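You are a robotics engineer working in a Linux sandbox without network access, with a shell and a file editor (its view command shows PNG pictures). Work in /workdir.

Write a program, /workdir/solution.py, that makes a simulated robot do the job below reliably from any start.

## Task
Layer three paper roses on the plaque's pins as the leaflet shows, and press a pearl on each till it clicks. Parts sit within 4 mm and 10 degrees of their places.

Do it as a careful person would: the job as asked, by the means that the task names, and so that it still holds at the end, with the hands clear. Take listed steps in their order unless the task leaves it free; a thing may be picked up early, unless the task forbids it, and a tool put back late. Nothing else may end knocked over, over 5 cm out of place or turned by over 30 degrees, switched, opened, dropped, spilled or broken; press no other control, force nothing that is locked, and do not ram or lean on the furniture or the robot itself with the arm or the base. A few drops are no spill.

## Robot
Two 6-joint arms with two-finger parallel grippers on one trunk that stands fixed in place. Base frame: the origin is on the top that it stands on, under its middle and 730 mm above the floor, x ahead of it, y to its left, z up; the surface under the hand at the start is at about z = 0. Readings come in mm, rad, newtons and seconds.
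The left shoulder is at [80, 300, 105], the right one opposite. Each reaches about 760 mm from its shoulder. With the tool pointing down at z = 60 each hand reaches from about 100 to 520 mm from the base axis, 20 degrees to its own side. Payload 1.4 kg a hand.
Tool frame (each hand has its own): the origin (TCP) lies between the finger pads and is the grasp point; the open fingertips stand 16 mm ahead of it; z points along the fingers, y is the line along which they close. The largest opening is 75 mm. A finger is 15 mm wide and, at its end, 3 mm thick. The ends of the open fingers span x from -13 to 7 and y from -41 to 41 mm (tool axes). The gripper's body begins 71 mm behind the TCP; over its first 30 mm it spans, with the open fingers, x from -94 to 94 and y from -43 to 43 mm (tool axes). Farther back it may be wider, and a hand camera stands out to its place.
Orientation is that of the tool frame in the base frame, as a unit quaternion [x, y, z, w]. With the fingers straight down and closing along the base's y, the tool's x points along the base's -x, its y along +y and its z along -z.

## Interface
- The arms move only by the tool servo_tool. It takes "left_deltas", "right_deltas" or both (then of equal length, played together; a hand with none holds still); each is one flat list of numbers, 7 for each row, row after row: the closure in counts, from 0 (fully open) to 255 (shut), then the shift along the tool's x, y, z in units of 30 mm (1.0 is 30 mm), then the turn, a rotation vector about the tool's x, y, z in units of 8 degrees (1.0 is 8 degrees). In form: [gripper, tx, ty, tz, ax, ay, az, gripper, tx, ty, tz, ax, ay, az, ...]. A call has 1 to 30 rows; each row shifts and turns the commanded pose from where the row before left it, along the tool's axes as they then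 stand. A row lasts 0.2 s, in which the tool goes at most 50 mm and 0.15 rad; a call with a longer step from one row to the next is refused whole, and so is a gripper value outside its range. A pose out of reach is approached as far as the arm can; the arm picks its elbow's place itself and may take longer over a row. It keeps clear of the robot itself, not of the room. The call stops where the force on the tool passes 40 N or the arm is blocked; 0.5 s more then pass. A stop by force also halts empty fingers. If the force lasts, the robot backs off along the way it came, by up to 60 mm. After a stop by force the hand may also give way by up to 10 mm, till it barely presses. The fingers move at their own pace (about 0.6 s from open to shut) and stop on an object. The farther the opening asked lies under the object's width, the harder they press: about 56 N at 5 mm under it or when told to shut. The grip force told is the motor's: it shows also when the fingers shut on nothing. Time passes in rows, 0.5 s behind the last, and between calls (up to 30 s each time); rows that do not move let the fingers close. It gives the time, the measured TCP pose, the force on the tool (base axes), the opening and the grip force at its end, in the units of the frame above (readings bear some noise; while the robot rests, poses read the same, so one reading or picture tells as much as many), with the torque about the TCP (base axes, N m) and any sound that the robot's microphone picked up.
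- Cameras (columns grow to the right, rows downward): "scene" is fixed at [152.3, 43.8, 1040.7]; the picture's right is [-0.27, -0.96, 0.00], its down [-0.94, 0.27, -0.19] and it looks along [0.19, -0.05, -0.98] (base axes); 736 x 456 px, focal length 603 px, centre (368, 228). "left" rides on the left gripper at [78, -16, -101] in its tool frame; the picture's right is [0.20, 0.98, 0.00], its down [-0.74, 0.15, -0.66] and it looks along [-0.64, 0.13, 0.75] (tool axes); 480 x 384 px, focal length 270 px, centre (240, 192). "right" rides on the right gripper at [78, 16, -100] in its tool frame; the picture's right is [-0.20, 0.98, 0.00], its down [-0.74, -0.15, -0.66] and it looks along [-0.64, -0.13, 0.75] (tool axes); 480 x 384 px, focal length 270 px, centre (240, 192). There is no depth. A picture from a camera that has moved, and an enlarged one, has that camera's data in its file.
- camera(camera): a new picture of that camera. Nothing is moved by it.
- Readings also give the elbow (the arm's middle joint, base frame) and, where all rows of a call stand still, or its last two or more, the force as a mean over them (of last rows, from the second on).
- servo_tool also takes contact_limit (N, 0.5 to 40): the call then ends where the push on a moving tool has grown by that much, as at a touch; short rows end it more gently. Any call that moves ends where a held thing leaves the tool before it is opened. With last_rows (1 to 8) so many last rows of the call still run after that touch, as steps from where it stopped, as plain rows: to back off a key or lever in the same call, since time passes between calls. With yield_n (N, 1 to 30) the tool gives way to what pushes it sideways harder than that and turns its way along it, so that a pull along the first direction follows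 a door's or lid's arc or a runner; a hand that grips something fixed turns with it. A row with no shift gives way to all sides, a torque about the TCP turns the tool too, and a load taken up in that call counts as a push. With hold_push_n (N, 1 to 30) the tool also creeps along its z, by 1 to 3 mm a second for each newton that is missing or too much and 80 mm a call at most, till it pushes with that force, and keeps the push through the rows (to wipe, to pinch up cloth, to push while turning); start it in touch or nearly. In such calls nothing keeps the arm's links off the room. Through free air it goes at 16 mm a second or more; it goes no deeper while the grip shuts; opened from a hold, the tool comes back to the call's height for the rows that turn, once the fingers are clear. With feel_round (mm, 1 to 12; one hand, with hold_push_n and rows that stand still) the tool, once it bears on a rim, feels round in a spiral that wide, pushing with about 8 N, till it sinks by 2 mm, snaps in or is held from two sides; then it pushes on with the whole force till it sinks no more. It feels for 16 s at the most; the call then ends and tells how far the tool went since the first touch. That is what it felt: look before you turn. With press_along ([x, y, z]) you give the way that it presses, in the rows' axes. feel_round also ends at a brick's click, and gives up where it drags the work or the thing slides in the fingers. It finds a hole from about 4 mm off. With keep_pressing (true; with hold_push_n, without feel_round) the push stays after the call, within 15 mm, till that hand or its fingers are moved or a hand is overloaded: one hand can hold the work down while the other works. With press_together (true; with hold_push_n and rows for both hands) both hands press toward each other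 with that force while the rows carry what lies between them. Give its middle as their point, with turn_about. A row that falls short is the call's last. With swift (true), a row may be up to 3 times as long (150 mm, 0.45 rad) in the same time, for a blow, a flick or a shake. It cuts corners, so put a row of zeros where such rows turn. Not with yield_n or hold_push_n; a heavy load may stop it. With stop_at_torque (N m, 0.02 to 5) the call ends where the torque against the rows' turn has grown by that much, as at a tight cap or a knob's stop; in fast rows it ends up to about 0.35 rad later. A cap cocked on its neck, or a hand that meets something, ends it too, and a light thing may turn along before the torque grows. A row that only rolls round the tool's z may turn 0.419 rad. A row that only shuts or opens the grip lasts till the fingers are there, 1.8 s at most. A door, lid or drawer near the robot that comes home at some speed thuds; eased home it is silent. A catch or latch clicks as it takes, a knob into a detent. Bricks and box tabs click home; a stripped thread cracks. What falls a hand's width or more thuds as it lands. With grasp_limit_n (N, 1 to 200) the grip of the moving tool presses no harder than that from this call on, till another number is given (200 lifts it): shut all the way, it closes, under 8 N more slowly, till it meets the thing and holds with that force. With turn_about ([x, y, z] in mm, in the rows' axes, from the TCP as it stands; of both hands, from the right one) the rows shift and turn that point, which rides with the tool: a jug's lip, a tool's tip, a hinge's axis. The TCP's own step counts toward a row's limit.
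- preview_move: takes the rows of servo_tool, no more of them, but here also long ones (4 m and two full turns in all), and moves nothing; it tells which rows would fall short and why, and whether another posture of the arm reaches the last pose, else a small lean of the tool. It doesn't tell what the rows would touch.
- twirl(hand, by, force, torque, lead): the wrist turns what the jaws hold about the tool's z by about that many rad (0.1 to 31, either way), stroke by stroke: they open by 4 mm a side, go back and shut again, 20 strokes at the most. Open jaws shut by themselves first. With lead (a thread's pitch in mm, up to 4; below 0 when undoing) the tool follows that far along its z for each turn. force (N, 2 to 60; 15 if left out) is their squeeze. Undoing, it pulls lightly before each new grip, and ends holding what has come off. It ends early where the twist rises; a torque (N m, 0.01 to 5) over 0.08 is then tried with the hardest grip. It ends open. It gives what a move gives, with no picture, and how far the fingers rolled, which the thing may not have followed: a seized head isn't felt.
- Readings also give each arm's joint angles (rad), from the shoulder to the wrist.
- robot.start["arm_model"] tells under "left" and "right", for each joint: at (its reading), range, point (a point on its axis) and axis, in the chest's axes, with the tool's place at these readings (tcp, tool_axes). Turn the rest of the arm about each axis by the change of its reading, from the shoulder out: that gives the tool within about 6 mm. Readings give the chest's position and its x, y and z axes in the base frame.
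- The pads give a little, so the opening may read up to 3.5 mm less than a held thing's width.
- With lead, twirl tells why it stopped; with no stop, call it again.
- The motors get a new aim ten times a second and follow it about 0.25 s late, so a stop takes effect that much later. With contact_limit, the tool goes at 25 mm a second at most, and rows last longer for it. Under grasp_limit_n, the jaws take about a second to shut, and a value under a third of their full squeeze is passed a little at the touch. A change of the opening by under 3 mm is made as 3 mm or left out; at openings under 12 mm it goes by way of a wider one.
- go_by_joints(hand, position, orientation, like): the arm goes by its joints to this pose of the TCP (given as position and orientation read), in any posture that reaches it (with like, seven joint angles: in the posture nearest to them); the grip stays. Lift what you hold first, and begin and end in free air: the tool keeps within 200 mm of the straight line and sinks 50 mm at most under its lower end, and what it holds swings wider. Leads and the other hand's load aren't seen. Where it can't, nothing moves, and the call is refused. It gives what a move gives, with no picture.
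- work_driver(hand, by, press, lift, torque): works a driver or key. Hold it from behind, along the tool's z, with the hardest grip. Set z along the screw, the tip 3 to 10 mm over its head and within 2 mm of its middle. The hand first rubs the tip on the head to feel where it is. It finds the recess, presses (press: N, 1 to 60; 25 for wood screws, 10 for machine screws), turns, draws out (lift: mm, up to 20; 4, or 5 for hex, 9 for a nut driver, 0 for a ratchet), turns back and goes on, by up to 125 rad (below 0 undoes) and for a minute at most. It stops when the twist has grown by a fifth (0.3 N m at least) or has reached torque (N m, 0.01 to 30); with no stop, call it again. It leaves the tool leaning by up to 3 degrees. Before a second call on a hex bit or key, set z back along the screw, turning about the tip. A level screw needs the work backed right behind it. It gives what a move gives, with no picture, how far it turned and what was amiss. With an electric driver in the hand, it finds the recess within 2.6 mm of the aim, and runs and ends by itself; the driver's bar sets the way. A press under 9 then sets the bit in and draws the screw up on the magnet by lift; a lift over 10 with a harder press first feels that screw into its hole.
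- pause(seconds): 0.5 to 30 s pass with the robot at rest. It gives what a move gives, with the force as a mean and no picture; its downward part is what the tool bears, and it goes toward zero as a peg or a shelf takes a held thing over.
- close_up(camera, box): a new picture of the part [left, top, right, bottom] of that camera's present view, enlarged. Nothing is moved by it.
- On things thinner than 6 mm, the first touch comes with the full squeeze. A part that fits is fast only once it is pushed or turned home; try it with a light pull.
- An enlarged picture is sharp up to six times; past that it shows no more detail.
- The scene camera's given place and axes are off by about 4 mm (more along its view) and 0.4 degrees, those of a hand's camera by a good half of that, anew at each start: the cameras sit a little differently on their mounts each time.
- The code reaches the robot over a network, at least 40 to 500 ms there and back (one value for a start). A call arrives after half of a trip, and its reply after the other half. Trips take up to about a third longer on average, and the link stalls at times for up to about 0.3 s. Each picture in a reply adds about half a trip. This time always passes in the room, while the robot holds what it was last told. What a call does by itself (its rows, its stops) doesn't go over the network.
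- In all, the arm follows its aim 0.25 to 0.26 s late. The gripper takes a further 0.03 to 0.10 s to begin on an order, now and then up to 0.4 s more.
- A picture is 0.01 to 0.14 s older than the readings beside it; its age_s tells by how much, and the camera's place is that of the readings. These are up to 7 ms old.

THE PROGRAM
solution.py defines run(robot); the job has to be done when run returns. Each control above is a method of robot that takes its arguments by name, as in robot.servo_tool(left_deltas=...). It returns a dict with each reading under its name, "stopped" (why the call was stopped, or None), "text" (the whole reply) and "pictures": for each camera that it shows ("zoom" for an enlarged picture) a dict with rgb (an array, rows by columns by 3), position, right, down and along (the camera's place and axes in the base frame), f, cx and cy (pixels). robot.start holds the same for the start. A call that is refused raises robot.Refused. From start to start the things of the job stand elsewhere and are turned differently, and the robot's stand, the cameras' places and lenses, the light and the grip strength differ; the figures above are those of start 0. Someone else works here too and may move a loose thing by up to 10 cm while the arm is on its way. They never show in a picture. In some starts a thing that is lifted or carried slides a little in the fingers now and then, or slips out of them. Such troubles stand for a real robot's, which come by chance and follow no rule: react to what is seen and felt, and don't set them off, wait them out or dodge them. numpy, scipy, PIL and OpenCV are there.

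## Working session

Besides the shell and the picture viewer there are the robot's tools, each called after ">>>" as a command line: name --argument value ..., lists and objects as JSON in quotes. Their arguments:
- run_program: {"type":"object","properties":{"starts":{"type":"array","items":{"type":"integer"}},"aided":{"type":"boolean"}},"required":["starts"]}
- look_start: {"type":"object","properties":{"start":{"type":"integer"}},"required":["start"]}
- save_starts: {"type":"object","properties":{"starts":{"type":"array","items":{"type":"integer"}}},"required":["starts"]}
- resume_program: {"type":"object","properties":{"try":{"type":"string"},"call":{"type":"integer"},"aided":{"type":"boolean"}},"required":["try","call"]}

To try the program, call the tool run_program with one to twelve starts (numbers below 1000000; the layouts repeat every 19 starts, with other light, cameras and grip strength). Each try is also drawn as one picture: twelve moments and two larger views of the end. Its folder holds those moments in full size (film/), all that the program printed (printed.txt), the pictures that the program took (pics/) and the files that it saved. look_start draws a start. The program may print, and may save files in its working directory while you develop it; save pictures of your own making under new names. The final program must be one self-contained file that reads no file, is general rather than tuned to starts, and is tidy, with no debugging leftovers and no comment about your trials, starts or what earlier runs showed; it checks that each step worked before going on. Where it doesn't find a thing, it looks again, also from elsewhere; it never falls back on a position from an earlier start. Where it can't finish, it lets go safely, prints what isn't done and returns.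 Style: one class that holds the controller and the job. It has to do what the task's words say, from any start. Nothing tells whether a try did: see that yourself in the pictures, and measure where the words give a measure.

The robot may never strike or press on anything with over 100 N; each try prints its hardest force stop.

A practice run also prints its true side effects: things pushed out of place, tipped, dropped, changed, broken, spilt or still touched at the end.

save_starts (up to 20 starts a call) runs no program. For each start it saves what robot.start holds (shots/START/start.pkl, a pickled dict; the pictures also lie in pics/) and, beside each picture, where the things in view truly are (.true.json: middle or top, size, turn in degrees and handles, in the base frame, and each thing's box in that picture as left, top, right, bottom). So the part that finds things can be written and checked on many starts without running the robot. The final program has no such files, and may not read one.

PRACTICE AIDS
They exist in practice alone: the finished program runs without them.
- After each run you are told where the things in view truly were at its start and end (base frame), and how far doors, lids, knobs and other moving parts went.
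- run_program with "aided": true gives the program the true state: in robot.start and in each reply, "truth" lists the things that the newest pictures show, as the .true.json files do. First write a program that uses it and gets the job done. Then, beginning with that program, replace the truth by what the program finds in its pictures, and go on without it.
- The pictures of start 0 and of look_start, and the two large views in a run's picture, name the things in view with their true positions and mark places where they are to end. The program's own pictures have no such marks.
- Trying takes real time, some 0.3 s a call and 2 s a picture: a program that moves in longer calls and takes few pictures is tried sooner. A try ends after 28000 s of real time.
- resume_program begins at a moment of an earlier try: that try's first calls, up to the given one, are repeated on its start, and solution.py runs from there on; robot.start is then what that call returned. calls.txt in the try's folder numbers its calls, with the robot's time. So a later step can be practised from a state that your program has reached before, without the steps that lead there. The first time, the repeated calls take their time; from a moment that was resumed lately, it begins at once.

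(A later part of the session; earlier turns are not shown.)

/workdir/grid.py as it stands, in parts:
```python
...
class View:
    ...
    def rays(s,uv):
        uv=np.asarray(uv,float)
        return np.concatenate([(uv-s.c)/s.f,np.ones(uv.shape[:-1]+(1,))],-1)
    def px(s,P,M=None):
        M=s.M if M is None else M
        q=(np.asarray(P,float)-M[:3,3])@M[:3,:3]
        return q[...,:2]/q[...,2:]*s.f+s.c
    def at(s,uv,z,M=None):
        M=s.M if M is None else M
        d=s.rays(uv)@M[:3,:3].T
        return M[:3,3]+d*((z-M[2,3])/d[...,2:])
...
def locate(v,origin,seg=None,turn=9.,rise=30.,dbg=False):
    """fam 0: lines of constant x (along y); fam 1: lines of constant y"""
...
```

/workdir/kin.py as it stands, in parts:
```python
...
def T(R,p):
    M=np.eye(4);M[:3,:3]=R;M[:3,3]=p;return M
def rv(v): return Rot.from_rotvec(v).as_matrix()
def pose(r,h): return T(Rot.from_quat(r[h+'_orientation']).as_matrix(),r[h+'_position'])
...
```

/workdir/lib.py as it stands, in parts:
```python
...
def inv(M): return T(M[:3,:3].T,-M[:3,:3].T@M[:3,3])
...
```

View /workdir/tmp/a.png

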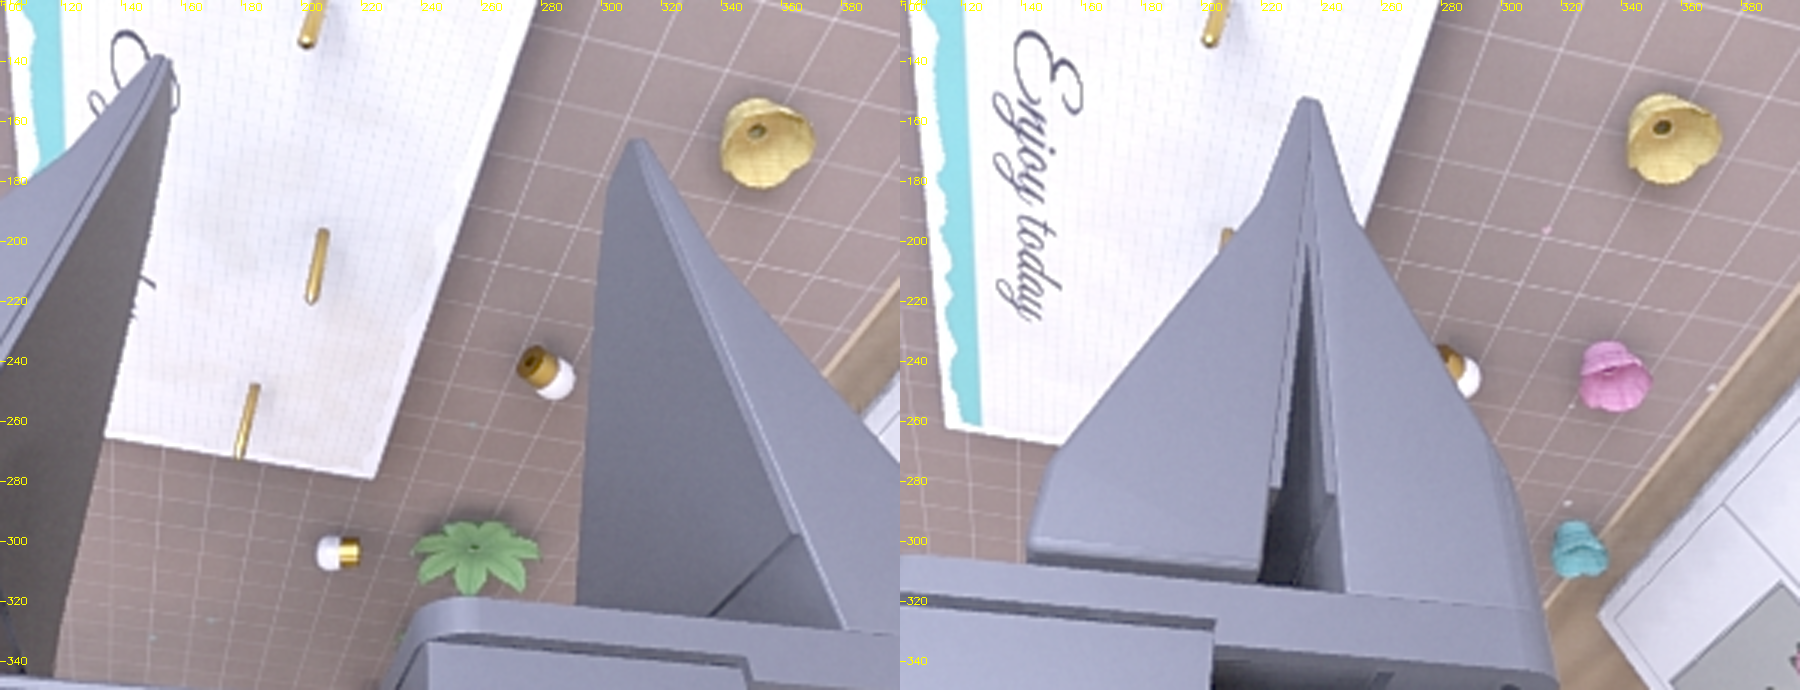

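```bash
cd /workdir; cat > t11.py <<'E'
from lib import *
import cv2
from scipy import ndimage as ndi
from scipy.optimize import least_squares
data=[]
nom={}
for h in ('left','right'):
    ms=[]
    for st in range(19):
        S=pickle.load(open(f'shots/{st}/start.pkl','rb')); v=View(S['pictures'][h]); ms.append(inv(pose(S,h))@v.told); data.append([h,st,[(v.rgb,75.)]])
    nom[h]=T(Rot.from_matrix([m[:3,:3] for m in ms]).mean().as_matrix(),np.mean([m[:3,3] for m in ms],0)); print(nom[h])
log=pickle.load(open('runs/009_start5/log.pkl','rb'))
O=[r['pictures']['left']['rgb'] for n,k,r in log if k.get('tag') and k['tag'][0]=='own']
data[5][2]+=[(O[0],75.),(O[1],75.),(O[2],0.),(O[3],0.),(O[4],75.)]
def tri(obs):
    M=nom['left']
    def f(X): return np.concatenate([v.px([X[0],s*(X[1]+w/2),X[2]],M)-u for s,w,u in obs])
    s=least_squares(f,[0,0,0.]); print(s.x,np.abs(s.fun).max()); return s.x
A=tri([(-1,75,(153,138)),(1,75,(311,166)),(-1,0,(234,152)),(1,0,(238,152.5))])
B=tri([(-1,75,(157,151)),(1,75,(302,181))])
D=tri([(-1,75,(122,169)),(1,75,(338,205)),(-1,0,(219,189)),(1,0,(252,193))])
E=tri([(-1,0,(152,271)),(1,0,(301,273))])
def onplane(u,y):
    M=nom['left']; d=M[:3,:3]@v.rays(np.array(u,float)); return M[:3,3]+d*(y-M[1,3])/d[1]
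print(onplane((292,320),37.5),onplane((117,340),-37.5),onplane((302,181),37.5),onplane((364,297),37.5),onplane((311,167),37.5))
pickle.dump((data,nom),open('tmp/fing.pkl','wb'))
E
python t11.py
```

```text
[[   0.2    -0.74   -0.64   78.14]
 [   0.98    0.15    0.13  -16.08]
 [  -0.     -0.66    0.75 -100.91]
 [   0.      0.      0.      1.  ]]
[[  -0.2    -0.74   -0.64   78.33]
 [   0.98   -0.15   -0.13   16.23]
 [  -0.     -0.66    0.75 -101.28]
 [   0.      0.      0.      1.  ]]
[ 1.61  3.16 19.97] 8.409359630425996
[-22.41  10.16  40.74] 2.8310273410893387
[  2.45   9.28 -11.01] 8.778739525264768
[-20.7   31.36 -37.69] 7.716624695658652
[-50.88  37.5  -41.1 ] [-29.64 -37.5  -63.67] [-7.64 37.5  17.17] [  8.5   37.5  -59.48] [ 4.34 37.5  14.27]
```

```bash
cd /workdir; cat > t12.py <<'E'
from lib import *
import cv2
from scipy import ndimage as ndi
from scipy.optimize import least_squares
data,nom=pickle.load(open('tmp/fing.pkl','rb'))
F,C=270.1,np.array([239.5,191.5])
def px(P,M):
    q=(np.asarray(P,float)-M[:3,3])@M[:3,:3]; return q[...,:2]/q[...,2:]*F+C
def mnt(h,p): return T(rv(np.radians(p[3:]))@nom[h][:3,:3],nom[h][:3,3]+p[:3])
obs=[(0,-1,75,(153,138)),(0,1,75,(311,166)),(0,-1,0,(234,152)),(0,1,0,(238,152.5)),(1,-1,75,(157,151)),(1,1,75,(302,181)),(2,-1,75,(122,169)),(2,1,75,(338,205)),(2,-1,0,(219,189)),(2,1,0,(252,193)),(3,-1,0,(152,271)),(3,1,0,(301,273))]
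def f(x):
    M=mnt('left',np.r_[x[:3],0,0,0]); P=x[3:].reshape(-1,3)
    return np.concatenate([px([P[i,0],s*(P[i,1]+w/2),P[i,2]],M)-u for i,s,w,u in obs]+[x[[0,2]]*.1,[P[1,1]*3]])
s=least_squares(f,np.zeros(15)); print(s.x[:3],s.x[3:].reshape(-1,3),s.fun)
M=mnt('left',np.r_[s.x[:3],0,0,0])
def onplane(u,y):
    d=M[:3,:3]@np.r_[(np.array(u,float)-C)/F,1]; return M[:3,3]+d*(y-M[1,3])/d[1]
print(onplane((292,320),37.5),onplane((117,340),-37.5),onplane((302,181),37.5),onplane((364,297),37.5),onplane((311,167),37.5))
E
python t12.py
```

```text
[-0.    3.35  0.  ] [[  8.29   1.07   9.35]
 [ -1.04   0.02  10.64]
 [  8.91   6.61 -18.67]
 [ -0.08  24.81 -50.88]] [ 0.86  0.05  0.61 -0.27 -0.33  0.06  0.04  0.33 -0.29  2.66  0.56 -2.82 -0.76  2.48 -0.07  0.47  0.14 -2.16 -0.46 -1.08  0.82 -7.17 -0.88  7.72 -0.    0.    0.06]
[-42.8   37.5  -44.84] [-46.52 -37.5  -57.83] [-2.27 37.5   9.77] [ 12.86  37.5  -62.07] [ 8.96 37.5   7.06]
```

```bash
cd /workdir; cat > t12.py <<'E'
from lib import *
import cv2
from scipy import ndimage as ndi
from scipy.optimize import least_squares
from scipy.sparse import lil_matrix
data,nom=pickle.load(open('tmp/fing.pkl','rb'))
F,C=270.1,np.array([239.5,191.5])
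def px(P,M):
    q=(np.asarray(P,float)-M[:3,3])@M[:3,:3]; return q[...,:2]/q[...,2:]*F+C
def mnt(h,p): return T(rv(np.radians(p[3:]))@nom[h][:3,:3],nom[h][:3,3]+p[:3])
# lines: two ends each
L=np.array([[[-3,0,8],[-38,0,-42]],[[8.3,2.4,8],[9,6,-15]],[[8.5,8.5,-21],[4,21,-45]],[[8.3,.3,9.6],[8.3,1.9,9.6]],[[6.5,0,9.8],[0,0,10.2]]],float)
N=[14,10,12,4,5]
def pts(L,w):
    P=[];Q=[];I=[]
    for s in (-1,1):
        for i,(l,n) in enumerate(zip(L,N)):
            if w==0 and i in (0,4): continue
            t=np.linspace(0,1,n)[:,None]; l=(l+[0,w/2,0])*[1,s,1]; P.append(l[0]+t*(l[1]-l[0])); Q.append(np.tile(l[1]-l[0],(n,1))); I+=[i]*n
    return np.vstack(P),np.vstack(Q),np.array(I)
def nrm(P,Q,M):
    u=px(P,M); d=px(P+Q*1e-3,M)-u; d/=np.linalg.norm(d,axis=1)[:,None]; return u,d[:,::-1]*[1,-1]
def grad(rgb,s):
    g=np.log(rgb.astype('f4')+10); g=np.dstack([g.mean(2),2*(g[...,0]-g[...,2])])
    return np.stack([ndi.gaussian_filter(g,(s,s,0),order=(0,1,0)),ndi.gaussian_filter(g,(s,s,0),order=(1,0,0))],-1)
def resp(G,u,n):
    a=np.stack([[ndi.map_coordinates(G[:,:,c,k],[u[...,1],u[...,0]],order=1) for k in (0,1)] for c in (0,1)])
    return np.sqrt(((a[:,0]*n[...,0]+a[:,1]*n[...,1])**2).sum(0))
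GG=[[grad(rgb,1.) for rgb,w in d[2]] for d in data]
X=np.zeros((len(data),6))
for k,(h,st,ims) in enumerate(data):
    G=grad(ims[0][0],1.5); P,Q,I=pts(L,75); ax=nom[h][:3,:3]
    c=np.stack(np.meshgrid(np.arange(-7,7.1,.5),np.arange(-7,7.1,.5),np.arange(-22,8.1,1)),-1).reshape(-1,3)@ax.T
    u0,n=nrm(P,Q,nom[h]); q=(P[None]-nom[h][:3,3]-c[:,None])@ax; u=q[...,:2]/q[...,2:]*F+C
    sc=np.minimum(resp(G,u,n[None]),.06).mean(1); X[k,:3]=c[sc.argmax()]
for it,rng in enumerate((4,3,2,1.5,1.5)):
    obs=[]
    for k,(h,st,ims) in enumerate(data):
        for (rgb,w),G in zip(ims,GG[k]):
            P,Q,I=pts(L,w); u,n=nrm(P,Q,mnt(h,X[k])); t=np.arange(-rng,rng+.01,.1)
            r=resp(G,u[:,None]+t[:,None]*n[:,None],n[:,None]); j=r.argmax(1); ok=(j>0)&(j<len(t)-1)&(r.max(1)>.03)
            obs.append((k,h,w,u+t[j][:,None]*n,n,ok*(2. if w==0 else 1)))
    def f(x):
        L=x[:30].reshape(5,2,3); X=x[30:].reshape(-1,6); Pw={w:pts(L,w)[0] for w in (0.,75.)}
        return np.concatenate([((px(Pw[w],mnt(h,X[k]))-u)*n).sum(1)*ok for k,h,w,u,n,ok in obs]+[(X[:,3:]/.25*.3).ravel(),(L-L0).ravel()*.15,L[[0,4],:,1].ravel()*3,(X[:,:3]*.003).ravel()])
    L0=L.copy(); x0=np.r_[L.ravel(),X.ravel()]
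    s=least_squares(f,x0,loss='soft_l1',f_scale=.3,max_nfev=6); L=s.x[:30].reshape(5,2,3); X=s.x[30:].reshape(-1,6); print(it,np.median(abs(s.fun)),np.sqrt(np.mean(s.fun**2)))
m=X[:,:3].mean(0); print('mean',m,X[:19,:3].mean(0),X[19:,:3].mean(0)); m[1]=0
L-=m; X[:,:3]-=m
print(L)
for k,(h,st,ims) in enumerate(data):
    if st in (0,5,14): print(h,st,X[k],X[k,:3]@nom[h][:3,:3])
print('sd cam axes',np.std([X[k,:3]@nom[d[0]][:3,:3] for k,d in enumerate(data)],0))
ims=[]
for k,j in ((5,2),(5,3),(0,0),(19+14,0),(19+6,0),(12,0)):
    h,st,I=data[k]; rgb,w=I[j]; b=cv2.resize((255*(rgb/255)**.6).astype('u1')[120:330,100:400,::-1],None,fx=2,fy=2,interpolation=cv2.INTER_CUBIC)
    for u in px(pts(L,w)[0],mnt(h,X[k])): cv2.circle(b,tuple(np.int32(((u-[100,120])*2+.5)*16)),16,(0,255,255),-1,cv2.LINE_AA,4)
    ims.append(b)
cv2.imwrite('tmp/a.png',np.vstack([np.hstack(ims[:3]),np.hstack(ims[3:])])); pickle.dump((L,X),open('tmp/fing2.pkl','wb'))
E
time python t12.py; python t3.py 2>&1 | tail -20
```

```text
0 0.5180316783684309 1.0574574997106574
1 0.33440227007340617 0.7779669078179396
2 0.2444606247539236 0.48192177268115793
3 0.22112463773245045 0.41524541282104904
4 0.2222158385420318 0.4153012724901834
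mean [ 0.66 -0.46 -4.49] [ 0.16 -0.05 -4.04] [ 1.15 -0.86 -4.95]
[[[ -4.54  -1.17  10.96]
  [-43.1    0.95 -31.9 ]]

 [[  7.86   1.3   12.93]
  [  8.06   5.75 -10.77]]

 [[  8.26   7.47 -17.72]
  [  8.38  18.13 -43.36]]

 [[  8.77   0.97  10.57]
  [  6.21   1.4   14.36]]

 [[  6.96  -0.84  12.55]
  [ -0.07  -0.89  12.43]]]
left 0 [ 0.88 -2.44 -2.42  0.03  0.24 -0.14] [-2.21  0.56 -2.72]
left 5 [-1.29  4.04  5.09  0.16 -0.27  0.21] [ 3.69 -1.77  5.21]
left 14 [-3.5   0.28  2.13 -0.02 -0.07  0.09] [-0.44  1.23  3.89]
right 0 [ 6.1  -0.53 -4.32  0.05  0.04 -0.25] [-1.76 -1.59 -7.11]
right 5 [-0.07 -0.78  3.   -0.17 -0.27 -0.27] [-0.76 -1.8   2.41]
right 14 [ 1.3   0.19  1.   -0.22 -0.29 -0.16] [-0.08 -1.64 -0.11]
sd cam axes [1.61 1.08 2.8 ]
     rms [0.56 0.5  0.96 0.27 0.22 0.27]
  off [-0.44 -0.3   0.33 -2.48 -1.25  0.7 ] cam [ 0.6  -0.4   1.31] [-0.03  0.13  0.1 ] org [-0.73 11.34] sag [0.   0.34 0.01 3.1  0.92 0.06] bl [-0. -0.  0. -0. -0. -0.] 
     rms [0.55 0.5  0.89 0.25 0.16 0.27]
  off [-0.41 -0.68 -0.11 -2.38 -1.32  0.75] cam [ 0.67 -0.8   1.72] [0.06 0.04 0.02] org [-0.41 11.93] sag [-0.    0.88  0.3   1.81  0.39  0.01] bl [-0.17 -0.11 -0.03 -0.1  -0.17 -0.12] 
     rms [0.37 0.41 0.81 0.26 0.13 0.14]
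    [0. 0. 0.] [0. 0. 0.] [0. 0. 0.] [  6. -22.   2. -11. -14. -12.] [72, 82] [0.05 0.06 0.06]
    [0. 0. 0.] [ 0.48  0.82 -0.29] [ 0.58  1.02 -0.22] [  6. -27.  11. -14. -10. -11.] [75, 79] [0.05 0.06 0.06]
    [0. 0. 0.] [ 2.04  0.85 -1.29] [ 2.09  1.07 -1.14] [  7. -36.  20. -18. -14. -12.] [74, 77] [0.06 0.07 0.06]
    [0. 0. 0.] [ 0.77  1.09 -0.74] [ 0.65  1.55 -0.41] [  7. -33.  15. -16. -10. -12.] [83, 83] [0.05 0.06 0.06]
    [-1.43 -0.48  1.02] [ 0.94  1.31 -0.91] [ 1.    1.36 -0.5 ] [  7. -32.  16. -16. -12. -15.] [80, 81] [0.05 0.06 0.05]
    [-2.17 -0.24 -2.12] [0.31 0.27 0.74] [0.39 0.43 0.92] [  7. -31.  18. -22. -10. -11.] [72, 80] [0.05 0.06 0.05]
    [ 0.18 -0.75 -2.09] [ 2.38  0.91 -0.2 ] [ 2.42  1.1  -0.11] [  7. -40.  29. -25. -14. -13.] [78, 78] [0.06 0.06 0.06]
    [0.1  1.82 0.11] [ 0.9   1.16 -0.2 ] [0.87 1.42 0.19] [  5. -34.  20. -21. -12. -13.] [85, 82] [0.05 0.07 0.06]
    [ 1.16 -0.07 -2.16] [-0.94  0.73 -0.66] [-1.    1.07 -0.53] [  4. -23.   2. -11. -12. -18.] [77, 80] [0.05 0.06 0.06]
    [ 0.49 -0.42 -1.46] [ 1.32  2.55 -1.39] [ 1.49  2.65 -1.35] [  4. -38.  22. -17. -10. -12.] [76, 79] [0.05 0.07 0.06]
    [ 0.49 -0.42 -3.46] [ 0.11  1.7  -0.5 ] [ 0.3   1.64 -0.17] [  4. -36.  23. -24. -10. -10.] [68, 83] [0.05 0.06 0.05]
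    [ 0.49 -0.42 -5.46] [-0.15  1.56 -0.98] [-0.11  1.58 -0.97] [  4. -36.  19. -22. -10. -10.] [69, 77] [0.05 0.06 0.05]
    [ 0.49 -0.42 -7.46] [-0.3   1.51 -0.95] [-0.15  1.63 -1.02] [  4. -34.  17. -20. -10. -10.] [71, 76] [0.05 0.06 0.05]
    [ 0.49 -0.42 -9.46] [0.12 1.87 0.05] [0.04 1.99 0.15] [  4. -35.  22. -21. -10. -10.] [73, 80] [0.05 0.06 0.05]
    [  0.49  -0.42 -11.46] [-0.67  1.33 -0.92] [-0.48  1.66 -0.63] [  4. -34.  16. -20. -10. -10.] [74, 70] [0.04 0.06 0.05]
real	0m25.002s
user	0m26.688s
sys	0m2.505s
```

View /workdir/tmp/a.png

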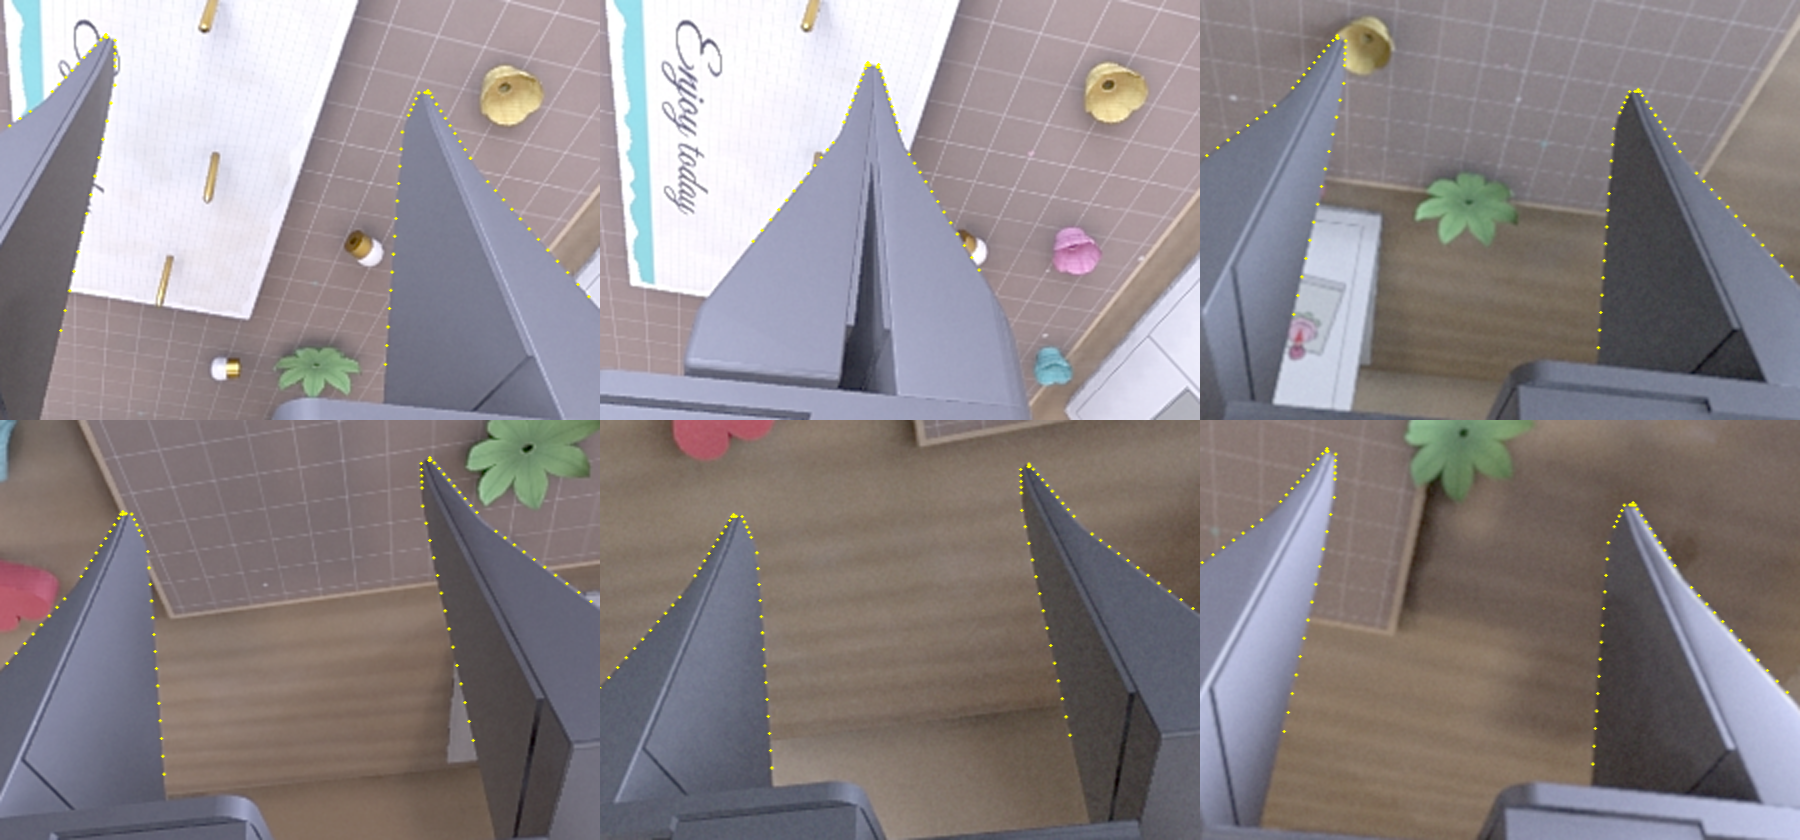

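```bash
cd /workdir; python t3.py 2>&1 | grep -v "^    \[" | cut -c1-170; cat t3.py | head -50
```

```text
005_start0 left 22 dict_keys(['stopped', 'text', 'clock', 'left_position', 'left_orientation', 'left_contact_force', 'left_moment', 'left_opening', 'left_grip_force', 'le
  off [-0.04 -0.11  0.65 -1.87  0.67 -2.09] cam [-1.93  1.29 -4.87] [ 0.09 -0.16 -0.04] org [-4.49  1.99] sag [-0.  0.  0.  0.  0. -0.] bl [-0.  0. -0. -0. -0. -0.] 
     rms [0.6  0.76 0.94 0.45 0.25 0.29]
  off [-0.09 -0.51 -0.65 -1.71  0.66 -2.14] cam [-1.96  0.96 -4.19] [ 0.08 -0.12 -0.01] org [-4.45  2.31] sag [ 0.    0.38  1.96  2.68  1.12 -0.02] bl [-0. -0.  0. -0. -0
     rms [0.55 0.72 0.92 0.42 0.16 0.3 ]
  off [-0.03 -0.48 -0.76 -1.65  0.73 -2.08] cam [-1.86  0.56 -3.97] [ 0.13 -0.18 -0.05] org [-4.79  1.9 ] sag [-0.    0.36  1.93  1.46  0.16 -0.06] bl [-0.14 -0.01 -0.02 
     rms [0.3  0.44 0.91 0.39 0.11 0.13]
005_start0 right 22 dict_keys(['stopped', 'text', 'clock', 'left_position', 'left_orientation', 'left_contact_force', 'left_moment', 'left_opening', 'left_grip_force', 'l
  off [-0.56 -0.38  2.06  0.77 -1.32 -5.07] cam [-0.89  1.5  -9.92] [-0.11 -0.1  -0.1 ] org [-0.01 -4.01] sag [-0. -0.  0.  0.  0.  0.] bl [-0. -0.  0. -0. -0. -0.] 
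     rms [0.68 0.63 1.21 0.28 0.22 0.34]
  off [-0.64 -0.13  1.15  1.22 -1.26 -5.17] cam [-0.37  0.03 -8.28] [-0.05 -0.06 -0.08] org [ 1.07 -3.5 ] sag [-0.   -0.05  0.21  3.96  0.89  0.09] bl [-0. -0.  0. -0. -0
     rms [0.59 0.57 1.02 0.26 0.15 0.34]
  off [-0.72 -0.16 -0.27  1.78 -1.35 -5.29] cam [-0.18 -2.24 -7.29] [ 0.08 -0.21 -0.11] org [ 2.8  -2.93] sag [-0.    0.6   0.53  3.55  0.54  0.09] bl [-0.21 -0.13 -0.01 
     rms [0.34 0.44 0.82 0.25 0.1  0.12]
005_start5 left 22 dict_keys(['stopped', 'text', 'clock', 'left_position', 'left_orientation', 'left_contact_force', 'left_moment', 'left_opening', 'left_grip_force', 'le
  off [0.53 0.17 0.87 1.54 1.87 0.24] cam [ 2.39 -0.26  3.08] [-0.08 -0.04 -0.11] org [-0.36 10.66] sag [-0.  0.  0.  0.  0. -0.] bl [-0. -0. -0. -0. -0. -0.] 
     rms [0.82 0.78 0.59 0.34 0.23 0.22]
  off [ 0.46  0.08 -0.25  1.74  1.84  0.18] cam [ 2.41 -0.72  3.74] [-0.1   0.02 -0.06] org [-0.2  11.01] sag [-0.    0.07  1.54  3.4   1.54 -0.06] bl [-0. -0.  0. -0. -0
     rms [0.69 0.72 0.58 0.3  0.12 0.23]
  off [ 0.5   0.01 -0.37  1.79  1.9   0.28] cam [ 2.54 -0.72  4.09] [-0.06 -0.03 -0.11] org [-0.08 10.46] sag [ 0.    0.22  1.5   2.4   0.44 -0.09] bl [-0.18 -0.07 -0.05 
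     rms [0.56 0.37 0.51 0.28 0.09 0.1 ]
005_start5 right 22 dict_keys(['stopped', 'text', 'clock', 'left_position', 'left_orientation', 'left_contact_force', 'left_moment', 'left_opening', 'left_grip_force', 'l
  off [-0.37  0.01  0.53 -2.61 -1.29  0.77] cam [0.49 0.34 0.76] [-0.08  0.1   0.08] org [-0.83 11.64] sag [0. 0. 0. 0. 0. 0.] bl [-0. -0.  0. -0. -0. -0.] 
     rms [0.56 0.5  0.96 0.27 0.22 0.27]
  off [-0.44 -0.3   0.33 -2.48 -1.25  0.7 ] cam [ 0.6  -0.4   1.31] [-0.03  0.13  0.1 ] org [-0.73 11.34] sag [0.   0.34 0.01 3.1  0.92 0.06] bl [-0. -0.  0. -0. -0. -0.]
     rms [0.55 0.5  0.89 0.25 0.16 0.27]
  off [-0.41 -0.68 -0.11 -2.38 -1.32  0.75] cam [ 0.67 -0.8   1.72] [0.06 0.04 0.02] org [-0.41 11.93] sag [-0.    0.88  0.3   1.81  0.39  0.01] bl [-0.17 -0.11 -0.03 -0.
     rms [0.37 0.41 0.81 0.26 0.13 0.14]
from lib import *
from scipy.optimize import least_squares
import sys
for run in ('005_start0','005_start5'):
  L=pickle.load(open(f'runs/{run}/log.pkl','rb')); st=L[0][2]
  for h in ('left','right'):
    A=Arm(st,h); D=[]; last=st; rep=[]
    X0=inv(pose(st,h))@View(st['pictures'][h]).told
    for n,k,r in L[1:]:
        if n=='servo_tool': last=r
        if n=='camera' and k['camera']==h:
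            v=View(r['pictures'][h]); g=locate(v,np.zeros(2))
            if k['tag']=='cal':
                if g and min(g['n'])>15: D.append((joints(last,h),v.told,g['M'],k['qc'][h]))
                else: print('fail',g and g['n'])
            else: rep.append((k['tag'][1],k['qc'][h],joints(last,h),v.told,g))
    print(run,h,len(D), r.keys())
    def res(x,full=False):
        out=[]
        for q,told,M,qc in D:
            F,J,_=A.fk(q,True)
            com=F[:3,3]+F[:3,:3]@[-40,0,-130]; tau=-(J[2]+np.cross(J[3:].T,com-F[:3,3])[:,2])/400
            dq=x[:6]+x[14:20]*tau+x[20:26]*np.tanh((qc-q)/.003)
            P=A.fk(q+dq)@inv(F)@told@T(rv(x[9:12]),x[6:9])
            e=M[:3,3]-P[:3,3]; e[:2]=(e[:2]+x[12:14]+10)%20-10
            out.append(np.r_[e*[W,W,1],np.degrees(logR(M[:3,:3]@P[:3,:3].T))*5])
        if full: return np.array(out)
        return np.r_[np.ravel(out),x[:6]/.05,x[6:9]/2.5,x[9:12]/.005,x[14:20]/SG,x[20:26]/SB]
    for SG,SB in ((1e-5,1e-5),(.03,1e-5),(.03,.01)):
        W=0; x=least_squares(res,np.zeros(26)).x; W=1
        best=min((least_squares(res,np.r_[x[:12],a,b,x[14:]],loss='soft_l1',max_nfev=15) for a in (-5,5) for b in (-5,5)),key=lambda r:r.cost); x=best.x
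        e=res(x,True); print('  off',np.degrees(x[:6]),'cam',x[6:9],np.degrees(x[9:12]),'org',x[12:14],'sag',np.degrees(x[14:20]),'bl',np.degrees(x[20:26]),'\n     rms',e.std(0)/[1,1,1,5,5,5])
    p0=None
    for off,qc,q,told,g in rep:
        P=(g['M']@inv(X0))[:3,3]; Q=(told@inv(X0))[:3,3]
        if p0 is None: p0=P;q0=Q
        print('   ',off,P-p0-off,Q-q0-off,np.round((qc-q)*1000),g['n'],g['sd'][:3])
```

```bash
cd /workdir; cat > t13.py <<'E'
from lib import *
import json,cv2
for st in range(19):
    S=pickle.load(open(f'shots/{st}/start.pkl','rb')); o=f'{st:2d}'
    for h in ('left','right'):
        v=View(S['pictures'][h]); g=locate(v,np.zeros(2)); v.M=g['M']
        th=json.load(open(f'shots/{st}/pics/000_{h}.true.json'))['things']; E=[]
        for t in th:
            if 'layer' in t['name'] and t['tilt']<2 and 'box' in t:
                b=t['box']
                if min(b[:2])<3 or b[2]>476 or b[3]>280: continue
                P=v.at([(b[0]+b[2])/2,(b[1]+b[3])/2],t['centre'][2]); E.append(P[:2]-t['centre'][:2])
        E=np.array(E)
        if len(E): m=np.median(E,0); o+=f'  {h} phase {np.round(-m%20)} true-told {np.round(v.M[:3,3]-v.told[:3,3]-np.r_[m,0])}'
    print(o)
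E
python t13.py; python - <<'E'
import json
print(json.load(open('/workdir/shots/5/pics/000_left.true.json'))['things'][:2])
E
```

```text
 0  left phase [ 7. 20.] true-told [-7.  0.  0.]  right phase [11. 13.] true-told [ -2. -16.   8.]
 1  left phase [8. 8.] true-told [-5.  1. -3.]  right phase [7. 9.] true-told [ 6. -3.  5.]
 2  left phase [ 7. 19.] true-told [-8.  0. -1.]  right phase [6. 2.] true-told [-4.  2. -7.]
 3  left phase [ 7. 17.] true-told [ 5. -8.  0.]  right phase [ 6. 19.] true-told [-5. -0. -2.]
 4  left phase [ 7. 10.] true-told [-1.  1.  3.]  right phase [8. 9.] true-told [-4. -2. -1.]
 5  left phase [ 6. 12.] true-told [ 2.  3. -2.]  right phase [7. 8.] true-told [-5. -2. -6.]
 6  left phase [ 9. 10.] true-told [6. 2. 3.]  right phase [7. 7.] true-told [-12.  -4.   3.]
 7  left phase [6. 0.] true-told [-11.  -5.  -5.]  right phase [ 7. 19.] true-told [-4.  1. -2.]
 8  left phase [7. 8.] true-told [-5. -6.  1.]  right phase [ 7. 13.] true-told [-5. -1.  0.]
 9  left phase [6. 1.] true-told [-2. -3.  2.]  right phase [ 9. 19.] true-told [-6. -5. -1.]
10  left phase [ 7. 12.] true-told [-8. -1. -1.]  right phase [ 8. 10.] true-told [-2. -5. -6.]
11  left phase [9. 9.] true-told [  1. -10.   2.]  right phase [10.  2.] true-told [ -1. -14.   1.]
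12  left phase [ 6. 14.] true-told [ 3. -2.  6.]  right phase [ 8. 10.] true-told [-11.  -6.  -7.]
13  left phase [ 8. 14.] true-told [-5.  5.  1.]  right phase [7. 7.] true-told [1. 3. 5.]
14  left phase [ 7. 11.] true-told [ 6. -2.  1.]  right phase [8. 7.] true-told [-8. -4. -4.]
15  left phase [ 4. 10.] true-told [-9. -1. -3.]  right phase [8. 8.] true-told [8. 5. 8.]
16  left phase [ 7. 13.] true-told [-5. -0. -8.]  right phase [6. 9.] true-told [-1.  3.  1.]
17  left phase [10. 20.] true-told [ 2. 10. -1.]  right phase [ 8. 20.] true-told [0. 1. 3.]
18  left phase [ 6. 12.] true-told [-5.  2. -5.]  right phase [7. 7.] true-told [-8. -7.  2.]
[{'name': 'green leaf layer', 'centre': [496.0, 268.0, 16.0], 'size': [58.0, 58.0, 14.0], 'yaw': 167.0, 'tilt': 0, 'foot_top_z': [9.0, 23.0], 'box': [155, 176, 215, 224]}, {'name': 'green leaf layer', 'centre': [456.0, -245.0, 16.0], 'size': [58.0, 58.0, 14.0], 'yaw': 175.0, 'tilt': 0, 'foot_top_z': [9.0, 23.0]}]
```

```bash
cd /workdir; python - <<'E'
import pickle,numpy as np
np.set_printoptions(precision=4,suppress=True,linewidth=200)
S=pickle.load(open('shots/14/start.pkl','rb'))
print(S['arm_model']['left']); print({k:v for k,v in S['pictures']['left'].items() if k!='rgb'}); print(S['text'][:1500])
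L,X=pickle.load(open('tmp/fing2.pkl','rb'))
c=np.array([78.2,0,-101.1]); L2=(L+[0,37.5,0]-c)*1.03+c-[0,37.5,0]; print(L2.round(1).tolist())
log=pickle.load(open('runs/009_start14/log.pkl','rb')); print(log[1][2]['text']); print([k for k in log[1][2]])
E
grep -i -h "plaque" runs/009_start5/* 2>/dev/null | cut -c1-300 | head; python - <<'E'
import json,glob
print([t for f in glob.glob('/workdir/shots/[0-3]/pics/*.true.json') for t in json.load(open(f))['things'] if 'laque' in t['name']][:3])
E
```

```text
{'at': [0.01274, 0.44017, 0.0, 1.33535, 1.37497, 1.5584, 0.0192], 'range': [[-2.58309, 3.01942], [-1.53589, 2.05949], [0.0, 0.0], [0.03491, 3.05433], [-1.53589, 1.53589], [0.03491, 3.10669], [-2.05949, 2.05949]], 'point': [[60.0, 300.0, -40.9], [80.0, 299.7, 0.0], [80.0, 299.7, 0.0], [192.5, 298.3, 238.9], [444.5, 295.1, 247.8], [483.4, 294.6, 173.5], [443.5, 294.7, 138.5]], 'axis': [[0.0, 0.0, -1.0], [0.0127, 0.9999, 0.0], [0.0, 0.0, 0.0], [0.0127, 0.9999, 0.0], [0.0127, 0.9999, 0.0], [0.9999, -0.0127, -0.0089], [0.0091, 0.0123, 0.9999]], 'slides': [False, False, False, False, False, False, False], 'tcp': [398.4, 292.8, 7.9], 'tool_axes': [[-0.9999, -0.0064, 0.0092], [-0.0066, 0.9999, -0.0122], [-0.0091, -0.0123, -0.9999]]}
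{'position': array([320.6, 277.4, 214.6]), 'right': array([-0.2099,  0.9777, -0.0097]), 'down': array([0.7437, 0.1662, 0.6476]), 'along': array([ 0.6347,  0.1287, -0.762 ]), 'f': 270.1, 'cx': 240.0, 'cy': 192.0, 'age_s': 0.08}
clock: 0.0
left_position: [398.4, 292.7, 112.9]
left_orientation: [-0.004, 1.0, -0.006, -0.004]
left_contact_force: [-0.1, -0.6, -1.1]
left_moment: [-0.05, -0.02, -0.02]
left_opening: 75.1
left_grip_force: 0.1
left_joint angles: [0.012, 0.44, 0.0, 1.335, 1.375, 1.559, 0.019]
left_elbow: [191.9, 298.0, 344.0]
right_position: [398.3, -294.0, 122.0]
right_orientation: [0.004, 1.0, 0.006, -0.008]
right_contact_force: [-0.2, 0.3, -0.4]
right_moment: [-0.04, -0.03, -0.01]
right_opening: 75.1
right_grip_force: 0.0
right_joint angles: [0.009, 0.45, 0.0, 1.288, 1.421, 1.559, 0.017]
right_elbow: [194.9, -299.1, 343.0]
chest position: [-0.2, -0.2, 105.0]
chest axes: [[1.0, 0.0, 0.0], [0.0, 1.0, 0.0], [0.0, 0.0, 1.0]]
[[[-7.0, -0.1, 14.3], [-46.7, 2.1, -29.8]], [[5.7, 2.5, 16.4], [6.0, 7.0, -8.1]], [[6.2, 8.8, -15.2], [6.3, 19.8, -41.6]], [[6.7, 2.1, 13.9], [4.1, 2.6, 17.8]], [[4.8, 0.3, 16.0], [-2.4, 0.2, 15.8]]]
clock: 1.8
left_position: [398.4, 292.3, 112.9]
left_orientation: [-0.003, 1.0, -0.006, -0.004]
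left_contact_force: [0.1, -1.1, -0.6]
left_moment: [-0.02, -0.01, -0.02]
left_opening: 75.1
left_grip_force: 0.1
left_joint angles: [0.014, 0.44, 0.0, 1.335, 1.375, 1.559, 0.019]
left_elbow: [191.9, 298.0, 344.0]
right_position: [432.0, -194.2, 64.6]
right_orientation: [-0.126, 0.962, 0.039, 0.24]
right_contact_force: [8.7, 2.0, 1.9]
right_moment: [0.05, 0.17, -0.02]
right_opening: 75.1
right_grip_force: 0.0
right_joint angles: [0.271, 0.188, 0.0, 1.892, 0.571, 1.559, 0.012]
right_elbow: [126.9, -281.0, 364.0]
right joints allow a turn about the tool's z of: [2.094, -2.094]
chest position: [-0.2, -0.2, 105.0]
chest axes: [[1.0, 0.0, 0.0], [0.0, 1.0, 0.0], [0.0, 0.0, 1.0]]
['stopped', 'text', 'clock', 'left_position', 'left_orientation', 'left_contact_force', 'left_moment', 'left_opening', 'left_grip_force', 'left_joint angles', 'left_elbow', 'right_position', 'right_orientation', 'right_contact_force', 'right_moment', 'right_opening', 'right_grip_force', 'right_joint angles', 'right_elbow', "right joints allow a turn about the tool's z of", 'chest position', 'chest axes', 'pictures']
[]
```

```bash
cd /workdir; cat > t14.py <<'E'
from lib import *
import cv2
log=pickle.load(open('runs/009_start5/log.pkl','rb'))
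ims=[]
for n,k,r in log:
    t=k.get('tag')
    if t=='pin' or (t and t[0]=='own' and t[1]==-90 and t[2]==0):
        v=View(r['pictures']['left']); g=locate(v,np.array([10.,10.])); v.M=g['M']; print(v.M[:3,3])
        X,Y=np.meshgrid(np.arange(420,240,-1/3),np.arange(140,-140,-1/3),indexing='ij')
        u=v.px(np.dstack([X,Y,0*X+24])).astype('f4'); im=cv2.remap(v.rgb,u[...,0],u[...,1],cv2.INTER_CUBIC)
        def P(x,y): return (int((140-y)*3*16),int((420-x)*3*16))
        cv2.rectangle(im,P(392.5,115),P(267.5,-115),(255,0,0),1,cv2.LINE_AA,4); ims.append(im)
cv2.imwrite('tmp/a.png',np.vstack([np.hstack(ims[:2]),np.hstack([ims[2],0*ims[2]])])[...,::-1])
E
python t14.py
```

```text
[351.05 150.04 206.28]
[228.61 139.06 143.25]
[329.26 224.25 147.13]
```

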